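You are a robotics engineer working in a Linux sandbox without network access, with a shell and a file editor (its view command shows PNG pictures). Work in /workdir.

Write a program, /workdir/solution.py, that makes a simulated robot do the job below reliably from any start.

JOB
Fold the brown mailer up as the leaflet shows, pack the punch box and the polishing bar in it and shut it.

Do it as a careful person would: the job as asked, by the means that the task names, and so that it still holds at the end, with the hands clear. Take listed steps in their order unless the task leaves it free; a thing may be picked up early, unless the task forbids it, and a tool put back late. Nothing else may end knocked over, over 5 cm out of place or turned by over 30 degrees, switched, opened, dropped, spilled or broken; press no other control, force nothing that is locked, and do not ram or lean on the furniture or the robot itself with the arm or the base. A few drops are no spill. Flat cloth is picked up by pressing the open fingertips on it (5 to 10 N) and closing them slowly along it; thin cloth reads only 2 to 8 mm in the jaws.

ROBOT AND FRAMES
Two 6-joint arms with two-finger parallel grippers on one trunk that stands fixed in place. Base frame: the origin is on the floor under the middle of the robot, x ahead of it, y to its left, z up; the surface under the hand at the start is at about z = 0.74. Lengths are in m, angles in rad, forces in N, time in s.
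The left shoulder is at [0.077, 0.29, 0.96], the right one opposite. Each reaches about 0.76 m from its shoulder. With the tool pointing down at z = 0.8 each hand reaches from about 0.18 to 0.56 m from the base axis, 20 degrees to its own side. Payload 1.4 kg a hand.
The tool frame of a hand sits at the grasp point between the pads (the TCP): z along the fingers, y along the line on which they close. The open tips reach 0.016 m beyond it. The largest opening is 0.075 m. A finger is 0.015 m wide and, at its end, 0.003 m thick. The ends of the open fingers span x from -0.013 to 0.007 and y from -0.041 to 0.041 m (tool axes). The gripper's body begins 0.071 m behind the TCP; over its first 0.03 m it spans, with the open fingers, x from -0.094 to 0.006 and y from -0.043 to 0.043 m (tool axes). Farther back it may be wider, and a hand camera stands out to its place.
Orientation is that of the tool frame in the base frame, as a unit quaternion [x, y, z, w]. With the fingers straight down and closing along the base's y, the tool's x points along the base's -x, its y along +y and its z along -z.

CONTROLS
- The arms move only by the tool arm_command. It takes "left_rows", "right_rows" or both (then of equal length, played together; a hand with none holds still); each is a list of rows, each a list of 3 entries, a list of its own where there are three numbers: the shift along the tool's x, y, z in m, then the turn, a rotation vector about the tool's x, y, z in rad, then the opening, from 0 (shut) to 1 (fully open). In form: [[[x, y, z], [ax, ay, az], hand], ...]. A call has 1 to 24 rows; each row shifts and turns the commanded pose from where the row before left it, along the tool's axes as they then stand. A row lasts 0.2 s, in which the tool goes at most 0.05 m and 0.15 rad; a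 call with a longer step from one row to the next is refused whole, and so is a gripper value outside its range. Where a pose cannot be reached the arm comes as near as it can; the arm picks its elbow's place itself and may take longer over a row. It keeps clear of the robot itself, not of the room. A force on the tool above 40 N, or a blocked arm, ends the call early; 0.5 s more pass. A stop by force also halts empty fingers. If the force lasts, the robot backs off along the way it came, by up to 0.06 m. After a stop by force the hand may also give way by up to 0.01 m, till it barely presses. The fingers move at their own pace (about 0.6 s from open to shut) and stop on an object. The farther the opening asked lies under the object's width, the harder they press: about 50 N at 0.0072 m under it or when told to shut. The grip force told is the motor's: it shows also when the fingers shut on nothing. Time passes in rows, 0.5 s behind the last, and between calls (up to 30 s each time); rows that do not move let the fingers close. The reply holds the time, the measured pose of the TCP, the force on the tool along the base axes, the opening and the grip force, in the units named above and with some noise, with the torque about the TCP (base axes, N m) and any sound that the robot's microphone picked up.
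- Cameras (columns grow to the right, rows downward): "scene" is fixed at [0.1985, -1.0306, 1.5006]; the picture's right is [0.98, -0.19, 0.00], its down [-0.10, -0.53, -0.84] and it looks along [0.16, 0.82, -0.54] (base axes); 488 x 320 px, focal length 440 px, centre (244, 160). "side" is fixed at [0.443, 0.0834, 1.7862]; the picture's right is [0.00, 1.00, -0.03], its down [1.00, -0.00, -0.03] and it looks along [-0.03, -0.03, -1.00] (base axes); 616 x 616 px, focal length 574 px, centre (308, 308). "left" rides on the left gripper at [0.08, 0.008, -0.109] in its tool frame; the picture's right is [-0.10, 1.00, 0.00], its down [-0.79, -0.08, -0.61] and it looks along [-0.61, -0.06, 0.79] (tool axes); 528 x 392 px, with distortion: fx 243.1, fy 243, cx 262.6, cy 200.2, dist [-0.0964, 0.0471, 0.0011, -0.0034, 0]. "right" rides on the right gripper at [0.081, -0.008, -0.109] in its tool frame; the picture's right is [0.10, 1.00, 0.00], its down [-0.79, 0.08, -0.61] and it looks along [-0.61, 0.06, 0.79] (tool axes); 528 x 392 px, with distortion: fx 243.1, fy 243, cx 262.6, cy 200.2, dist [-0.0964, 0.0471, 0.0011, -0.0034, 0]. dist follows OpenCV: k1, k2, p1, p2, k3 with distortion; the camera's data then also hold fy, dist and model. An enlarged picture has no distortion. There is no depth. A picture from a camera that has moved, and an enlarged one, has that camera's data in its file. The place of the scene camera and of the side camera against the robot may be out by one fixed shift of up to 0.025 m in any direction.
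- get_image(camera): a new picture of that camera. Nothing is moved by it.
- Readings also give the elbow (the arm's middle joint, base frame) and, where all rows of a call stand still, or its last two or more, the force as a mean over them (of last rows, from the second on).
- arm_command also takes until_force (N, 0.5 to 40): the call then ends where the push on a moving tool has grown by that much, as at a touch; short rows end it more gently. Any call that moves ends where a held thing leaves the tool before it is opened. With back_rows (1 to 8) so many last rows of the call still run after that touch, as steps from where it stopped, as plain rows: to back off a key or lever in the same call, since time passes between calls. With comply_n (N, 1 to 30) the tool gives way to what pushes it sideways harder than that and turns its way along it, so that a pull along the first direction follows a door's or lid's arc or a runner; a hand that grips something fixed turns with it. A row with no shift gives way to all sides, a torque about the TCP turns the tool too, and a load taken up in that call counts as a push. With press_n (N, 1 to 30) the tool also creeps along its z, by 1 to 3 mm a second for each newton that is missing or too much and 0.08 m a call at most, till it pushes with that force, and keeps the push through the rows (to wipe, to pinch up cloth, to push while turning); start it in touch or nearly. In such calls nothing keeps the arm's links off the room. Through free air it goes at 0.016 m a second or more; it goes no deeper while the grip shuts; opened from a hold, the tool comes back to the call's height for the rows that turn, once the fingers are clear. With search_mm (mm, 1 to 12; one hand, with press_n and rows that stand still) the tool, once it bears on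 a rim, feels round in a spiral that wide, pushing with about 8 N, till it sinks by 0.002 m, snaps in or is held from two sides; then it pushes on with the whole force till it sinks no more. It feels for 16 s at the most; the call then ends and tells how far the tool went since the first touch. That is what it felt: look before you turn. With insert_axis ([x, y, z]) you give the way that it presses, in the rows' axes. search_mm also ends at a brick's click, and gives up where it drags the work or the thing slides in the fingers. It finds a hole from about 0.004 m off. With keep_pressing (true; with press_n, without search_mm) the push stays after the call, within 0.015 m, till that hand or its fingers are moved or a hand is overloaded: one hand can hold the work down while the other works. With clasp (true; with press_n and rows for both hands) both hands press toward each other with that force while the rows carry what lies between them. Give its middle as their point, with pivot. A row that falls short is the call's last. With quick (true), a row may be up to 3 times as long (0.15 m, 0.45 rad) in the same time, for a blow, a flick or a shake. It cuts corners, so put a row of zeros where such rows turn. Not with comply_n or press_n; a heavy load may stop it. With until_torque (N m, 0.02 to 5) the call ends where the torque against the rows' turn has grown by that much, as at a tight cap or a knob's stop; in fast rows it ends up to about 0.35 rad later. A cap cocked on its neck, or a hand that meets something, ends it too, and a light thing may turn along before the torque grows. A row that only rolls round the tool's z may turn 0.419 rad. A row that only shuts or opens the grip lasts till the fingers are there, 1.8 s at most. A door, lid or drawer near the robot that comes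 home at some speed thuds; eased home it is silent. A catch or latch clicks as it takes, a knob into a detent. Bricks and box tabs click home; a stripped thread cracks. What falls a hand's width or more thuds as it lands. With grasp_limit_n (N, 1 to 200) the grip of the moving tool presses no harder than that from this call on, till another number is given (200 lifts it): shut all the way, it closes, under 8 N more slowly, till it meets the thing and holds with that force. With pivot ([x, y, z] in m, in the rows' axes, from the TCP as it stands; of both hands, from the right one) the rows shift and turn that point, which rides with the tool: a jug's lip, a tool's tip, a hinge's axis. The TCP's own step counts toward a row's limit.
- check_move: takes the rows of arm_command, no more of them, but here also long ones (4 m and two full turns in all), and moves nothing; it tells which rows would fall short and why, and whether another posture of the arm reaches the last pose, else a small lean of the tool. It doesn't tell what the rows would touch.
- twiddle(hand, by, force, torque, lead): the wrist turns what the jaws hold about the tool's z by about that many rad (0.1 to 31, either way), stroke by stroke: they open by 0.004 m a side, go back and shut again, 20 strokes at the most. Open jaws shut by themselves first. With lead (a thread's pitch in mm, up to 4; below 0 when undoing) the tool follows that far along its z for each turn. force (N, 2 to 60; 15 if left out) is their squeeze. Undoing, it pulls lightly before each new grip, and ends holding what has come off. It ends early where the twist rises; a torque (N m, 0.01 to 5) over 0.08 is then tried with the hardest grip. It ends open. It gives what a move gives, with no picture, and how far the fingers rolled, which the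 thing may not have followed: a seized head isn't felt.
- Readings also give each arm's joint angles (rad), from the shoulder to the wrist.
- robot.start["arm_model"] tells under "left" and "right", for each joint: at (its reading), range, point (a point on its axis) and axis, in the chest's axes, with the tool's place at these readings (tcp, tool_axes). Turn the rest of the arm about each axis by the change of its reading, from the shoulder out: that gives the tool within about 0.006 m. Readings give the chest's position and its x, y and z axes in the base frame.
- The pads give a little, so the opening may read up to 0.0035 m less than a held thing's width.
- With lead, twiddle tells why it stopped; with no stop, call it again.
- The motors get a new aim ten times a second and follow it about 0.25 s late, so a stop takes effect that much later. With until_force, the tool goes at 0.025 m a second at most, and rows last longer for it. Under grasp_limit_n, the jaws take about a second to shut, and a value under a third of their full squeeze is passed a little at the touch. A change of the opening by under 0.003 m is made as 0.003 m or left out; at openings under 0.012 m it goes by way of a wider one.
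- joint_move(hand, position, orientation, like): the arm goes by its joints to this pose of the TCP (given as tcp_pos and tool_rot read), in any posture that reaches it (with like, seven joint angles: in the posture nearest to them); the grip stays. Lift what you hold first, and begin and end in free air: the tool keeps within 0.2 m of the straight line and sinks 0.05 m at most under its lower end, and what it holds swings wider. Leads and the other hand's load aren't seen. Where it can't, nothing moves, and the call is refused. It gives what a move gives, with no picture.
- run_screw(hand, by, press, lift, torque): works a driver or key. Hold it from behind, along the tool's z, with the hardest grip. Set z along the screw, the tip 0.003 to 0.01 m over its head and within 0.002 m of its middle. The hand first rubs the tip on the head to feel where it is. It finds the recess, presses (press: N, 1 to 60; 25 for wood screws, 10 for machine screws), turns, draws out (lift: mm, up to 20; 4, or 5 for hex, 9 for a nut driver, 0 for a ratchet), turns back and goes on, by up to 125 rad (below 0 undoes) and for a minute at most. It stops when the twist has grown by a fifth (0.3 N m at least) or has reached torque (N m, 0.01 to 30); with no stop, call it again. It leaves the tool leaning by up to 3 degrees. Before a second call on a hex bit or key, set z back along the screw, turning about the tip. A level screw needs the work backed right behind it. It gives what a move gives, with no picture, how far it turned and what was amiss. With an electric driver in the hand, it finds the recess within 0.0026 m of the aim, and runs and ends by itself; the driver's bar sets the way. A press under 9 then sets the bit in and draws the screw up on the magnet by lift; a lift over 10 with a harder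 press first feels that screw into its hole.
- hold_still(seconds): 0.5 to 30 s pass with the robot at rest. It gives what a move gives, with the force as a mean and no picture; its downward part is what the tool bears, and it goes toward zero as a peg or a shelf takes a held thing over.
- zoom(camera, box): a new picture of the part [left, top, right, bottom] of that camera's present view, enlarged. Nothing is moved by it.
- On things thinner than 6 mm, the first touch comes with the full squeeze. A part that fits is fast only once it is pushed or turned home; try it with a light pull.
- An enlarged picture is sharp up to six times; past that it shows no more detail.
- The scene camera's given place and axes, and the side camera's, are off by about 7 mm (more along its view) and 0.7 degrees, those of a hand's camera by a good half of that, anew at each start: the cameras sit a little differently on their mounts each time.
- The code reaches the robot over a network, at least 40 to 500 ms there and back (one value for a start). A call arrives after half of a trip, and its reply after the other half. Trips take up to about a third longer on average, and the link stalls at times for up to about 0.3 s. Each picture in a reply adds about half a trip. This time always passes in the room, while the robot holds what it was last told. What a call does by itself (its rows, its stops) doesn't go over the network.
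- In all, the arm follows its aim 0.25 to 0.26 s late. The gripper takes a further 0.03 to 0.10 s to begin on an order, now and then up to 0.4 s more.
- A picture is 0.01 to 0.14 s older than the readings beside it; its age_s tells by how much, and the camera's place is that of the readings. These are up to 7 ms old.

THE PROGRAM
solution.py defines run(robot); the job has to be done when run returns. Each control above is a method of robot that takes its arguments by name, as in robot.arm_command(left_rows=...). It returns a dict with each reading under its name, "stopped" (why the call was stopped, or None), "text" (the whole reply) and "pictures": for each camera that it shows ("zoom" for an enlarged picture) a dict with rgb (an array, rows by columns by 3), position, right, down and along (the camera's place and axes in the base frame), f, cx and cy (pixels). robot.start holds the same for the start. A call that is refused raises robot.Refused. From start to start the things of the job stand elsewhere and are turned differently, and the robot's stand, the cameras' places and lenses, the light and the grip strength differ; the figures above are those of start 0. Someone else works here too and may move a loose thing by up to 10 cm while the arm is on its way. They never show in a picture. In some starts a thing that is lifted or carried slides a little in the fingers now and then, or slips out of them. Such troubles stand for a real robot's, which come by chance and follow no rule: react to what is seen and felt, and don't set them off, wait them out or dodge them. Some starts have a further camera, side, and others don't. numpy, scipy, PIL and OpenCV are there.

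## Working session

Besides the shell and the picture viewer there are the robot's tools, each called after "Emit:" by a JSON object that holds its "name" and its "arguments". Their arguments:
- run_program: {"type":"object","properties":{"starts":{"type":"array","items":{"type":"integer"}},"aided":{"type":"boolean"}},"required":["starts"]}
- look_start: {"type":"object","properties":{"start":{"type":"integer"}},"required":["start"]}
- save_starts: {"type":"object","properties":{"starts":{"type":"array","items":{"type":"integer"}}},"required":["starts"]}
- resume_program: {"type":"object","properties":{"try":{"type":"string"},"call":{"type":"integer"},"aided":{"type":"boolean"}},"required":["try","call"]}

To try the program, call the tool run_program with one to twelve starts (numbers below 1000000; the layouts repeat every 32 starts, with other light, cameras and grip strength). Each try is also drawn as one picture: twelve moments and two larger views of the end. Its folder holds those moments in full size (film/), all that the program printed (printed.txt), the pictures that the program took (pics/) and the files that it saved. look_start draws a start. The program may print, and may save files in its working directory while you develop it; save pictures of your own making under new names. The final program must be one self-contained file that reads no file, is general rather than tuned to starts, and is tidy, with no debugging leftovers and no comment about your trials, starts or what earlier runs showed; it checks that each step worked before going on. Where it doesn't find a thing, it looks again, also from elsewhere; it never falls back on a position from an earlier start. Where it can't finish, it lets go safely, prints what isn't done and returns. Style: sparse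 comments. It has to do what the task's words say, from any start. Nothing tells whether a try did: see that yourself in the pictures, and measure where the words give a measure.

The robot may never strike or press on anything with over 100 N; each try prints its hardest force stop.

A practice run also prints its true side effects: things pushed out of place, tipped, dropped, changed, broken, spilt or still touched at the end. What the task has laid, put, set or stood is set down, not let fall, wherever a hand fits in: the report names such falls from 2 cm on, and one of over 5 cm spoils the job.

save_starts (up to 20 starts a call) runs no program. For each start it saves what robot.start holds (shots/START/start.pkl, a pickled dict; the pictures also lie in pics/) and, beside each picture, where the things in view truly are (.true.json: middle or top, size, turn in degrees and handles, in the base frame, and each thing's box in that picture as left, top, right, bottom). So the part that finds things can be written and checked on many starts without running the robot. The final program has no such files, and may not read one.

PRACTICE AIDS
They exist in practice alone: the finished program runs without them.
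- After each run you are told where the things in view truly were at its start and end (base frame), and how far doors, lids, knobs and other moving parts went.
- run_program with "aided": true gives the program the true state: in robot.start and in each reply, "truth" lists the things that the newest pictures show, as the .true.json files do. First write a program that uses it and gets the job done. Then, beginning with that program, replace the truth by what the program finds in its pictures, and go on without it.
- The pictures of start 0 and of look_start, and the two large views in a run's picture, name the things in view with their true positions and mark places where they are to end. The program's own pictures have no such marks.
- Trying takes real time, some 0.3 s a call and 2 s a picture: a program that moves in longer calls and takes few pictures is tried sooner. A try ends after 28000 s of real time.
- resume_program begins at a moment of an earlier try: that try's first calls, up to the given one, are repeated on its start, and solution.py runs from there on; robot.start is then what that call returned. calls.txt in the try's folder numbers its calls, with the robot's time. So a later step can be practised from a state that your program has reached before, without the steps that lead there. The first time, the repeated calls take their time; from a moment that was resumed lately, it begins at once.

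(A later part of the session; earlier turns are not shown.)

```bash
cd /workdir && ls && wc -l dev/*.py *.py
```

```text
cal.pkl
col.pkl
col2.pkl
dev
dry.py
feas.py
geo.py
last.sh
lay.py
mk.sh
mont.py
old
ortho.py
pics
resume.pkl
runs
shots
solution.py
start0
summ.py
t.py
t2.py
t3.py
t5.py
    41 dev/aid.py
    24 dev/arm.py
    12 dev/base.py
    13 dev/box.py
     1 dev/cal15.py
    43 dev/calfit.py
    30 dev/kin.py
     0 dev/kin_head.py
    75 dev/lib.py
     5 dev/m.py
    71 dev/model.py
    83 dev/rig.py
   193 dev/steps.py
    48 dev/tb.py
    95 dry.py
    50 feas.py
    13 geo.py
    10 lay.py
    10 mont.py
    30 ortho.py
   463 solution.py
    11 summ.py
    12 t.py
    10 t2.py
    16 t3.py
    16 t5.py
  1375 total
```

```bash
cd /workdir && cat dev/steps.py
```

```text
EDGE=.30
def park(b,*hs):
    b.play(**{h:b.swing(h,A(.33,.3*SIDE[h],.95),aim(h,50,15),0) for h in hs or SIDE})
def look(b,h,tag='look'):
    park(b); b.pic('side'); show(b,tag); return seen(b,h)
def rise(b,h,z=.06): return b.line(h,W(F=Z3),W(b.nom[h][0]+UP*z),f=7)
def hold(b,h,p,R,F=Z3,g=0,push=13):
    p=p-corner(R,UP,g)+UP*HALF
    return b.swing(h,p+UP*.09,R,g)+b.line(h,p+UP*.015)+b.line(h,W(p),W(F=F-UP*push),v=.006,f=4)
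def drag(b,goal):
    for _ in range(8):
        B=seen(b,R_); turn=(goal[2]-B.pose[2]+180)%360-180; c=B.P(0,20,0); off=B.to(goal).P(0,20,0)-c
        if abs(turn)<7 and np.linalg.norm(off)<.015: break
        turn=np.clip(turn*1.7+np.clip(turn*2,-12,12),-80,80); off=off*min(1.5,.1/np.linalg.norm(off))
        R={h:aim(h,45,25) for h in SIDE}; at=lambda h,t:c+off*t+Rz(turn*(t-.5))@A(0,.085*SIDE[h],0)
        b.play(**{h:hold(b,h,at(h,0),R[h],push=5) for h in SIDE})
        b.play(**{h:b.line(h,*[W(at(h,t)-corner(R[h],UP)+UP*HALF,F=-5*UP+2.2*unit(at(h,t)-at(h,t-.01)),a=dict(pose=goal)) for t in np.linspace(0,1,16)[1:]]) for h in SIDE})
        show(b,'drag',L,R_); b.play(**{h:rise(b,h,.02) for h in SIDE})
def nick(b,B):
    h=B.h; o=OTHER[h]; N=9
    b.run(o,hold(b,o,B.P(0,85,0),aim(o,90,30,90),F=B.D(0,4,0),g=0,push=17))
    R=aim(h,90,4,90); P=lambda a,d=0:B.to(lid=a).P(0,249.5+d,-1,'tuck')+B.D(0,.003,0)
    b.run(h,b.swing(h,P(0,6)+UP*.06,R)+b.line(h,P(0,6)+UP*.012)+b.line(h,P(0,6)-UP*.002,W(P(0,-8)-UP*.001),W(P(0),F=B.D(0,-N,-2.5)),v=.004)); show(b,'edge',h,o)
    for aa in((2,5,8,12),(16,20,25),(30,36),(42,48)):
        b.go(h,*[W(P(a),F=B.to(lid=a).D(0,-N,min(1.6,a*.08),'lid'),a=dict(lid=a)) for a in aa],v=.008); show(b,f'lift{aa[-1]}',h)
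    b.go(h,W(P(35),F=B.D(0,-3,0)),W(P(25,10),F=Z3,a=dict(lid=15)),P(25,30)); b.run(o,rise(b,o))
def back_off(b,h,d,g=None,up=0):
    p,R,_=b.nom[h]; return b.line(h,W(F=Z3,g=g),W(),W(),W(p-R[:,2]*d+UP*up),f=7)
def enter(b,h,w,g,d=.05,way=None,up=.06):
    p=w.p-(w.R[:,2] if way is None else way)*d
    return b.swing(h,p+UP*up,w.R,g)+b.line(h,p)+b.line(h,W(w.p,a=w.a),v=.015)
def shut(b,h): return b.line(h,W(g=0),W(),W(),W(),W())
def raise_front(b,B):
    h=B.h; o=OTHER[h]; R=aim(h,70,30)
    b.run(h,b.swing(h,B.P(0,150,0)+UP*.09,R,0)+b.line(h,B.P(0,150,20,'lid'))+b.line(h,B.P(0,150,4),W(F=-6*UP),v=.006)); show(b,'rock',h)
    G=lambda a,**k:B.to(front=a,lift=k.pop('lift',0)).grip('front',30,-72,110,1,**k)
    b.run(o,enter(b,o,G(30,lift=19),.8,.06,B.D(0,1,0))); show(b,'in',o)
    b.run(o,shut(b,o)); show(b,'shut',o); b.run(h,rise(b,h)); show(b,'free',o)
    b.go(o,G(40,lift=8),*[G(a,F=-5*UP) for a in(50,60,70,80,90,100)],v=.01); show(b,'up',o); b.wait(2)
    b.go(o,*[G(a,F=-2*UP) for a in(90,80,70,58)]); show(b,'rest',o); b.run(o,back_off(b,o,.06,.3))
def mix(p,q,t): return tuple(A(*p)+(A(*q)-A(*p))*t)
def over_front(b,B,x):
    h=B.h; o=OTHER[h]; m=-B.m; y0=90-90*m; a0=B['front']
    G=lambda a,pose=None,**k:B.to(pose,front=a).grip('front',30,-72,100,1,**k)
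    b.run(o,enter(b,o,G(a0),.4)); b.run(o,shut(b,o)); show(b,'shut',o)
    p1=(x,-.1*m,y0+20*m); p2=(x,.04*m,y0-27*m)
    b.go(o,*[G(a0+(90-a0)*t,mix(B.pose,p1,t),F=-3*UP) for t in np.linspace(0,1,8)[1:]],v=.02); show(b,'slid',o)
    b.go(o,*[G(a,p1,F=-6*UP) for a in(100,110,120,128,134,138)],v=.01); show(b,'over',o); b.wait(7); show(b,'waited',o)
    b.go(o,*[G(a,p1,F=-2*UP) for a in(125,110,95,80)]); show(b,'rest',o)
    b.go(o,*[G(80,mix(p1,p2,t),F=-1*UP) for t in np.linspace(0,1,10)[1:]],v=.02); show(b,'carried',o); b.run(o,back_off(b,o,.06,.3))
def raise_back(b,B):
    h=B.h; o=OTHER[h]
    if b.n<48: b.run(o,hold(b,o,B.to(h=o).P(130,0,0),aim(o,90,55,60),push=11))
    G=lambda a,lid=8,**k:B.to(back=a,lid=lid,tuck=0,pose=k.pop('pose',None),lift=k.pop('lift',0)).grip('tuck',-10,215,-140,-1,**k)
    w=G(22); w.p=B.P(-10,215,0,'tuck'); w.a=None
    if b.n<48: b.run(h,enter(b,h,w,.6,.06,B.D(-.5,-.87,0,'tuck'))); show(b,'in',h); b.run(h,shut(b,h)); show(b,'shut',h)
    F=lambda a,f:B.to(back=a).D(0,0,f,'back')
    if b.n<48: b.go(h,*[G(a,l,F=F(a,1.8)) for a,l in((18,14),(25,16),(35,18),(45,18),(55,18),(65,18),(75,16),(85,16),(95,14),(105,14),(115,12),(122,12))]); show(b,'up',h,o)
    b.go(h,W(F=A(0,0,-3.5)+B.D(0,-1,0))); b.run(o,back_off(b,o,.05)+b.swing(o,A(.33,.3*SIDE[o],.95),aim(o,50,15),0)); show(b,'alone',h)
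    for aa in(((128,10),(134,8)),((140,6),(144,4))): b.go(h,*[G(a,l,F=-4.5*UP+B.D(0,-.5,0)) for a,l in aa]); show(b,'over',h)
    b.wait(7); show(b,'waited',h)
    b.go(h,*[G(a,12,F=-UP*(a-82)/16) for a in(130,115,100,90,84)]); show(b,'rest',h); p1=(.44,0,-90)
    b.go(h,*[G(84,12,pose=mix(B.pose,p1,t)) for t in np.linspace(0,1,10)[1:]],v=.015); show(b,'turned',h); b.run(h,back_off(b,h,.06,.4))
def ear(b,B,s):
    h=B.h; o=OTHER[h]; k='fear' if s<0 else 'bear'
    def K(a,F=0):
        C=B.to(**{k:a}); n=C.D(0,0,-1,k); R=aim(h,np.interp(a,(0,90,150),(65,60,72) if s<0 else (80,60,58)),52,np.interp(a,(90,140),(90,102)))
        return W(C.P(np.interp(a,(60,140),(109,105)),s*np.interp(a,(90,146),(66,66) if s<0 else (63,56)),-1.5,k)-corner(R,n),R,0,-F*n,C.hint())
    w=K(-22); w.a=None; b.run(h,enter(b,h,w,0,.04,B.D(-1,0,-.3)))
    for aa in((-5,8,20,35),(50,65,80,95),(110,125,137,146)):
        b.go(h,*[K(a,np.interp(a,(0,17),(0,2.7))) for a in aa],v=.008); show(b,k,h)
    b.wait(4); b.go(h,*[K(a,np.interp(a,(85,150),(0,2.7))) for a in(135,120,105,90,75)],v=.015); b.go(h,b.nom[h][0]+B.D(.045,0,.03)); show(b,'out')
def steady(b,B,o,push=7,turn=None,d=122,v=-80):
    a=max(85,B["front"]); C=B.to(h=o); G=lambda a,pose=None,**k:C.to(pose,front=a).grip('front',38,v,d,1,**k)
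    goal=B.pose if turn is None else (.44,0,-90-SIDE[o]*turn)
    b.run(o,enter(b,o,G(B['front']),.4)+shut(b,o)+b.line(o,*[G(a,mix(B.pose,goal,t),F=-UP) for t in(.25,.5,.75,1) if turn is not None],G(a,goal,F=-push*UP),v=.015)); return B.to(goal,front=a)
def ears(b,B):
    h=B.h; o=OTHER[h]; a0=B['front']; B=steady(b,B,o); show(b,'steady',o)
    for s in(-1,1): ear(b,B,s)
    b.go(o,B.to(fear=90,bear=90).to(h=o,front=a0).grip('front',38,-80,122,1,F=-UP))
    b.play(**{o:back_off(b,o,.07,.3),h:rise(b,h,.08)})
def posture(B,lean,tilt):
    """Jaws across the side wall; the tool leans in from the side and away from the robot."""
    z0=B.D(-sin(lean),0,-cos(lean)); v=B.D(0,1,0); z=z0*cos(tilt)+v*sin(tilt); x=z0*sin(tilt)-v*cos(tilt)
    return np.stack([x,np.cross(z,x),z],1)
def lid_grip(B,o,back,lid,F=None,rock=0,pose=None): return B.to(pose,h=o,back=back,lid=lid,rock=-rock,lift=95*sin(rock)).grip('lid',56,150,212,-1,F=F)
def take_lid(b,B,o,turn):
    a0,l0=B['back'],B['lid']; goal=(.44,0,-90-SIDE[o]*turn)
    b.run(o,enter(b,o,lid_grip(B,o,a0,l0),.45,.08,up=.03)+shut(b,o)); show(b,'lid',o)
    b.go(o,*[lid_grip(B,o,a0,l0,Z3,pose=mix(B.pose,goal,t)) for t in(.25,.5,.75,1)],v=.015); return B.to(goal)
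def upright(b,B,o):
    l0=B['lid']; v=B.D(0,1,0); S=lambda *a:lid_grip(B,o,*a)
    return b.line(o,S(88,l0+7,-UP),S(92,l0+5,-4*UP),W(F=-11*UP-v),S(92,6,-11*UP-1.8*v),S(92,-3,-11*UP-2.5*v),v=.008)
def side(b,B):
    h=B.h; o=OTHER[h]; B=take_lid(b,B,o,-4); S=lambda rock:lid_grip(B0,o,B0['back'],B0['lid'],Z3,rock); B0=B; v0=22
    B=B.to(back=90,lid=0)
    def K(a,r,v,lean,tilt,gap,F):
        C=B.to(outer=a[0],top=a[1],inner=a[2]); n=C.D(0,0,-1,'inner'); R=posture(B,lean,tilt); y=B.D(-cos(lean),0,sin(lean))
        p=C.P(144.2+r,v,-1.5,'inner')-R[:,0]*(.0015-.0055*np.clip(R[:,0]@n/.08,-1,1))-y*(gap/2e3+.003*(y@n<0))
        return W(p,R,gap/75,-F*n,C.hint())
    b.go(o,S(8),S(16)); show(b,'tilt',o)
    w=W(B.P(190,v0*1.1,6),posture(B,55,0)); b.run(h,enter(b,h,w,0,.03,B.D(-1,0,0))); show(b,'under',h)
    b.play(**{h:b.line(h,K((12,1,1),44,v0,55,0,0,1),v=.008),o:b.line(o,S(8),S(0))}); b.run(o,upright(b,B0,o)); show(b,'down',h,o)
    b.go(h,*[K((a,5,4),38,v*v0,l,t,0,1.7) for a,v,l,t in((25,.8,55,4),(40,.6,55,10),(55,.4,52,16),(70,.2,48,21),(88,0,45,25))],v=.015); show(b,'up',h,o)
    if seen(b,h)['outer']<80 and not DRY: raise RuntimeError('not up')
    b.go(h,*[K((90,8,6),38,0,l,27,g,2) for l,g in((44,10),(43,20),(42,30),(41,40),(40,50),(40,60))]); show(b,'open',h)
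    b.go(h,*[K((92,t,i),36,0,l,t_,g,3.5) for t,i,l,g,t_ in((25,10,40,62,29),(45,12,38,64,32),(65,14,35,66,35),(80,16,32,66,38))],v=.012); show(b,'over',h,o)
    b.go(h,*[K((91,t,i),36,0,l,t_,g,3.5) for t,i,g,l,t_ in((88,22,56,24,39),(90,35,47,16,39),(90,48,38,10,39))],v=.012); show(b,'down',h,o); return B
def seat(b,B):
    h=B.h; R=posture(B,0,36); K=lambda g,z,F=0,o=None:W(B.P(79.5-g/2,0,z),R,o,F*B.D(0,.28,-1),B.to(outer=90,top=90,inner=90).hint())
    def S(t): N=seen(b,h); show(b,t,h); print('   ',N['outer'],N['top'],N['inner'],b.r[h+'_finger_force'],b.r[h+'_opening'])
    if b.n!=114:
        b.go(h,K(33,29,2,33/75),K(25,25,1,25/75),W()); S('near')
        soft(b,b.run,h,b.line(h,K(20,23,0,0),K(12,22,0),*[W()]*6),grasp_limit_n=32); S('squeezed')
    for gap in(8.3,7.6,7):
        b.run(h,b.line(h,K(10,22,0,.27),W(),W(),K(10,17),W()),grasp_limit_n=200); S('open')
        soft(b,b.run,h,b.line(h,W(g=gap/75),*[W()]*4)); S('light')
        r=b.run(h,b.line(h,K(10,14,24),W(),W(),f=4)); S('pushed'); b.run(h,b.line(h,W(F=Z3),f=4))
        if 'click' in r.get('heard',''): break
    b.go(h,W(g=.4),W(),W(),W()); S('open'); b.run(h,back_off(b,h,.07))
def lock(b,B):
    h=B.h; R=posture(B,0,34); p=B.P(72,-6,61)-corner(R,UP)
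    b.run(h,b.swing(h,p+UP*.03,R,0)+b.line(h,p+UP*.012)+b.line(h,p,v=.006)+b.line(h,W(F=B.D(0,6,-25)),W(),f=4)); show(b,'press',h); b.run(h,b.line(h,W(F=Z3),f=4)+rise(b,h,.04)); show(b,'locked')
def drop_lid(b,B,o):
    goal=(.44,0,-90); b.go(o,lid_grip(B,o,90,8,-3*UP),*[lid_grip(B,o,90,10,Z3,pose=mix(B.pose,goal,t)) for t in np.linspace(0,1,7)[1:]],v=.015); b.run(o,back_off(b,o,.08,.45))
def unsteady(b,B,o): b.run(o,back_off(b,o,.07,.3))
def room(h,p,R):
    q=true_ik(h,CAL[h],p-R@TIP,R)
    return -1 if q is None else min(np.min(q-QLO),np.min(QHI-q),q[2]-BEND-.15)
def present(b,B,goal=None):
    park(b,B.h); o=OTHER[B.h]; goal=goal or(.42,.04*SIDE[o],-90-SIDE[o]*19); l0=B['lid'] or 8
    b.go(o,lid_grip(B,o,89,l0,-UP),*[lid_grip(B,o,89,l0,-UP,pose=mix(B.pose,goal,t)) for t in np.linspace(0,1,7)[1:]],v=.015); B=B.to(goal,back=89,lid=0); v=B.D(0,1,0)
    b.go(o,W(F=-11*UP-v),lid_grip(B,o,92,-3,-11*UP-2.5*v),v=.008); show(b,'present',o); return B
def pack(b,B,name,z):
    h=B.h; t=b.truth[name]; c=A(*t['centre'][:2],TABLE); best=None; m=-B.m
    for flip,lean,tilt in itertools.product((0,180),(20,28,35),(0,-6,6,-12,12)):
        R=Rz(t['yaw']+flip)@Rx(tilt)@Ry(-lean)@DOWN; p=c+UP*(.007+.018*abs(sin(tilt))*.5)+R[:,2]*A(1,1,0)*.006
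        sc=min(.3,room(h,p,R),room(h,p+UP*.07,R))-abs(tilt+6*m)*.006-abs(lean-35)*.006
        if best is None or sc>best[0]: best=sc,p,R,lean,tilt
    sc,p,R,lean,tilt=best; print(name,round(sc,2),lean,tilt)
    b.run(h,b.swing(h,p+UP*.1,R,.85)+b.line(h,p+UP*.03)+b.line(h,p,v=.012)); b.run(h,shut(b,h),grasp_limit_n=30); print('held',b.r[h+'_opening'],b.r[h+'_finger_force'])
    def Q(v,up,tilt): R=Rz(B.pose[2]+90+3*m)@Ry(-tilt)@aim(h,90,35); return W(B.P(0,v,z+8.5+up)+B.D(-.0035,0,0),R)
    w=Q(-60,110-z,14); b.run(h,b.line(h,p+UP*.11)+b.swing(h,w.p+B.D(.13,-.02,.02),w.R)+b.line(h,w.p)+b.line(h,Q(-10,85-z,14),Q(3,55-z,12),v=.015)); show(b,'over',h); print(b.truth[name])
    b.run(h,b.line(h,Q(5,14,8),v=.01)+b.line(h,Q(5,0,6.5),W(F=-3*UP),W(),v=.005)); show(b,'down',h)
    b.run(h,b.line(h,W(F=Z3,g=.58),W(),W())+b.line(h,Q(5,14,8),Q(3,55-z,12),Q(-10,85-z,14),Q(-60,110-z,14),v=.015),grasp_limit_n=200); b.pic(h); show(b,'out',h); print(b.truth[name])
def jaws_along(B,lean,tilt):
    """Jaws across the lid's creases; the tool leans in from the side and away from the robot."""
    y=B.D(0,cos(tilt),sin(tilt)); n=B.D(0,sin(tilt),-cos(tilt)); w=B.D(1,0,0); z=n*cos(lean)-w*sin(lean); x=n*sin(lean)+w*cos(lean)
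    return np.stack([x,np.cross(z,x),z],1),y
def tuck(b,B):
    h=B.h; R,y=jaws_along(B,50,0); x=R[:,0]
    def K(a,gap,F=0):
        C=B.to(tuck=a); n=C.D(0,0,-1,'tuck')
        return W(C.P(25,233,-1.5,'tuck')-x*(.0015-.0055*np.clip(x@n/.08,-1,1))+y*(gap/2e3+.003*(y@n>0)),R,gap/75,-F*n,C.hint())
    w=K(-28,0); w.a=None; b.run(h,b.swing(h,w.p+B.D(.06,-.07,.06),R,0)+b.line(h,w.p+B.D(.05,0,.045),w.p))
    for aa in(((-5,0),(5,0),(20,0)),((35,5),(50,15)),((65,30),(85,45)),((100,50),(115,48),(130,40)),((142,30),(152,23),(160,17))):
        b.braced(h,*[K(a,g,np.interp(a,(0,17,115,140),(0,5.5,5.5,0))) for a,g in aa],v=.01); show(b,'tuck',h,OTHER[h])
    b.wait(4); show(b,'waited',h); b.go(h,*[K(a,g) for a,g in((140,34),(120,46),(100,52),(80,52))],v=.015); b.run(h,back_off(b,h,.06)); show(b,'out')
def wing(b,B,keep):
    h=B.h; y=B.D(0,0,1,'lid'); z=B.D(-sin(72),-cos(72),0,'lid'); x=B.D(cos(72),-sin(72),0,'lid'); R=np.stack([x,np.cross(z,x),z],1)
    def K(a,gap,F=0):
        C=B.to(wing=a); n=C.D(0,0,-1,'wing')
        p=C.P(np.interp(a,(90,160),(103,99)),140,-1.5,'wing')-x*(.0015-.0055*np.clip(x@n/.08,-1,1))-y*(gap/2e3+.003*(y@n<0))
        return W(p,R,gap/75,-F*n,C.hint())
    w=K(-22,0); w.a=None; b.run(h,enter(b,h,w,0,.04,B.D(-1,0,.3)))
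    for aa in(((0,0),(10,0),(20,0)),((35,5),(50,15)),((65,30),(85,45)),((100,50),(115,46),(130,38)),((142,28),(152,21),(162,15))):
        b.braced(h,*[K(a,g,np.interp(a,(0,17,115,140),(0,3.8,3.8,0))) for a,g in aa],v=.01); show(b,'wing',h,OTHER[h])
    if keep:
        w=K(172,7); w.p=w.p+B.D(.004,0,0); b.go(h,w,W(g=0),W(),W(),W(),W(F=-8*UP-2*B.D(0,1,0))); show(b,'kept',h); return
    b.wait(4); show(b,'waited',h); b.go(h,*[K(a,g) for a,g in((140,32),(120,44),(100,54),(80,56))],v=.015); b.run(h,back_off(b,h,.06)); show(b,'out')
def unfold(b,B):
    h=B.h; y=B.D(0,0,1,'lid'); p=b.nom[h][0]
    b.run(h,b.line(h,W(F=Z3))+b.line(h,W(p+y*.012,g=.45),W(p+y*.024,g=.8),W(),W(),v=.006)+back_off(b,h,.07)); show(b,'let',h)
    a=104 if DRY else seen(b,h)['wing']; G=lambda a,**k:B.to(wing=a).grip('wing',104,152,196,-1,**k)
    b.run(h,enter(b,h,G(a),.35,.035,up=0)); w=G(a); w.p=w.p+B.D(.033,0,0); w.a=B.to(wing=80).hint(); b.go(h,w,W(),v=.006); show(b,'hooked',h)
    w=G(92); b.go(h,w); b.run(h,back_off(b,h,.04)); park(b,h); show(b,'free')
def vee(B,l,t,tilt,F,gap=None,r=32,lid=None,out=0,lean=50):
    C=B.to(lid=l,tuck=t); R,y=jaws_along(B,lean,tilt); p=C.P(25,198+r,-1.5-out,'tuck')
    if gap is None: m=C.D(0,0,-1,'lid'); gap=(C.P(0,198,-1.5,'lid')-p)@m/(y@m)*1e3
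    if lid: p=C.P(25,198-lid,-1.5,'lid')-y*gap/1e3
    return W(p+y*gap/2e3-R[:,0]*.007,R,gap/75,B.D(0,-F[1],-F[0]),C.hint())
def close_lid(b,B):
    h=B.h; o=OTHER[h]; l0=B['lid']; t0=B['tuck']; V=lambda *a,**k:vee(B,*a,**k)
    s=V(l0,t0,l0-32,(0,0),60,out=14); b.run(h,b.swing(h,s.p+B.D(.06,-.01,.04),s.R,s.g)+b.line(h,s.p+B.D(.02,0,.02),s.p))
    b.go(h,V(l0,t0,l0-32,(0,0),60),V(l0,103,l0-30,(1,0),52),V(l0,112,l0-28,(1.5,0)),W(),v=.006); show(b,'vee',h)
    unfold(b,B.to(h=o,tuck=112))
    b.go(h,V(10,120,-20,(2.5,.3)),V(22,124,-6,(3.5,.7)),v=.008); show(b,'vee',h)
    b.go(h,V(40,124,12,(3.8,.8)),v=.008); show(b,'vee',h)
    b.go(h,V(48,124,20,(4,.4)),V(56,124,26,(4,.3)),v=.006); show(b,'vee',h)
    b.go(h,V(62,124,28,(4,.3)),V(67,122,28,(4,.3)),v=.006); show(b,'in',h)
    V=lambda l,tilt,F,gap,r:vee(B,l,100,tilt,F,gap,lid=r,lean=47)
    b.go(h,V(68,22,(4.5,.5),46,31),V(70,12,(4.5,.5),60,30),V(72,4,(4.5,.5),75,28),W(),v=.006); show(b,'let go',h)
    b.go(h,V(82,8,(5,.3),75,28),V(92,14,(6,0),75,30),v=.006); b.wait(2); show(b,'down',h); b.run(h,rise(b,h)); show(b,'free')
```

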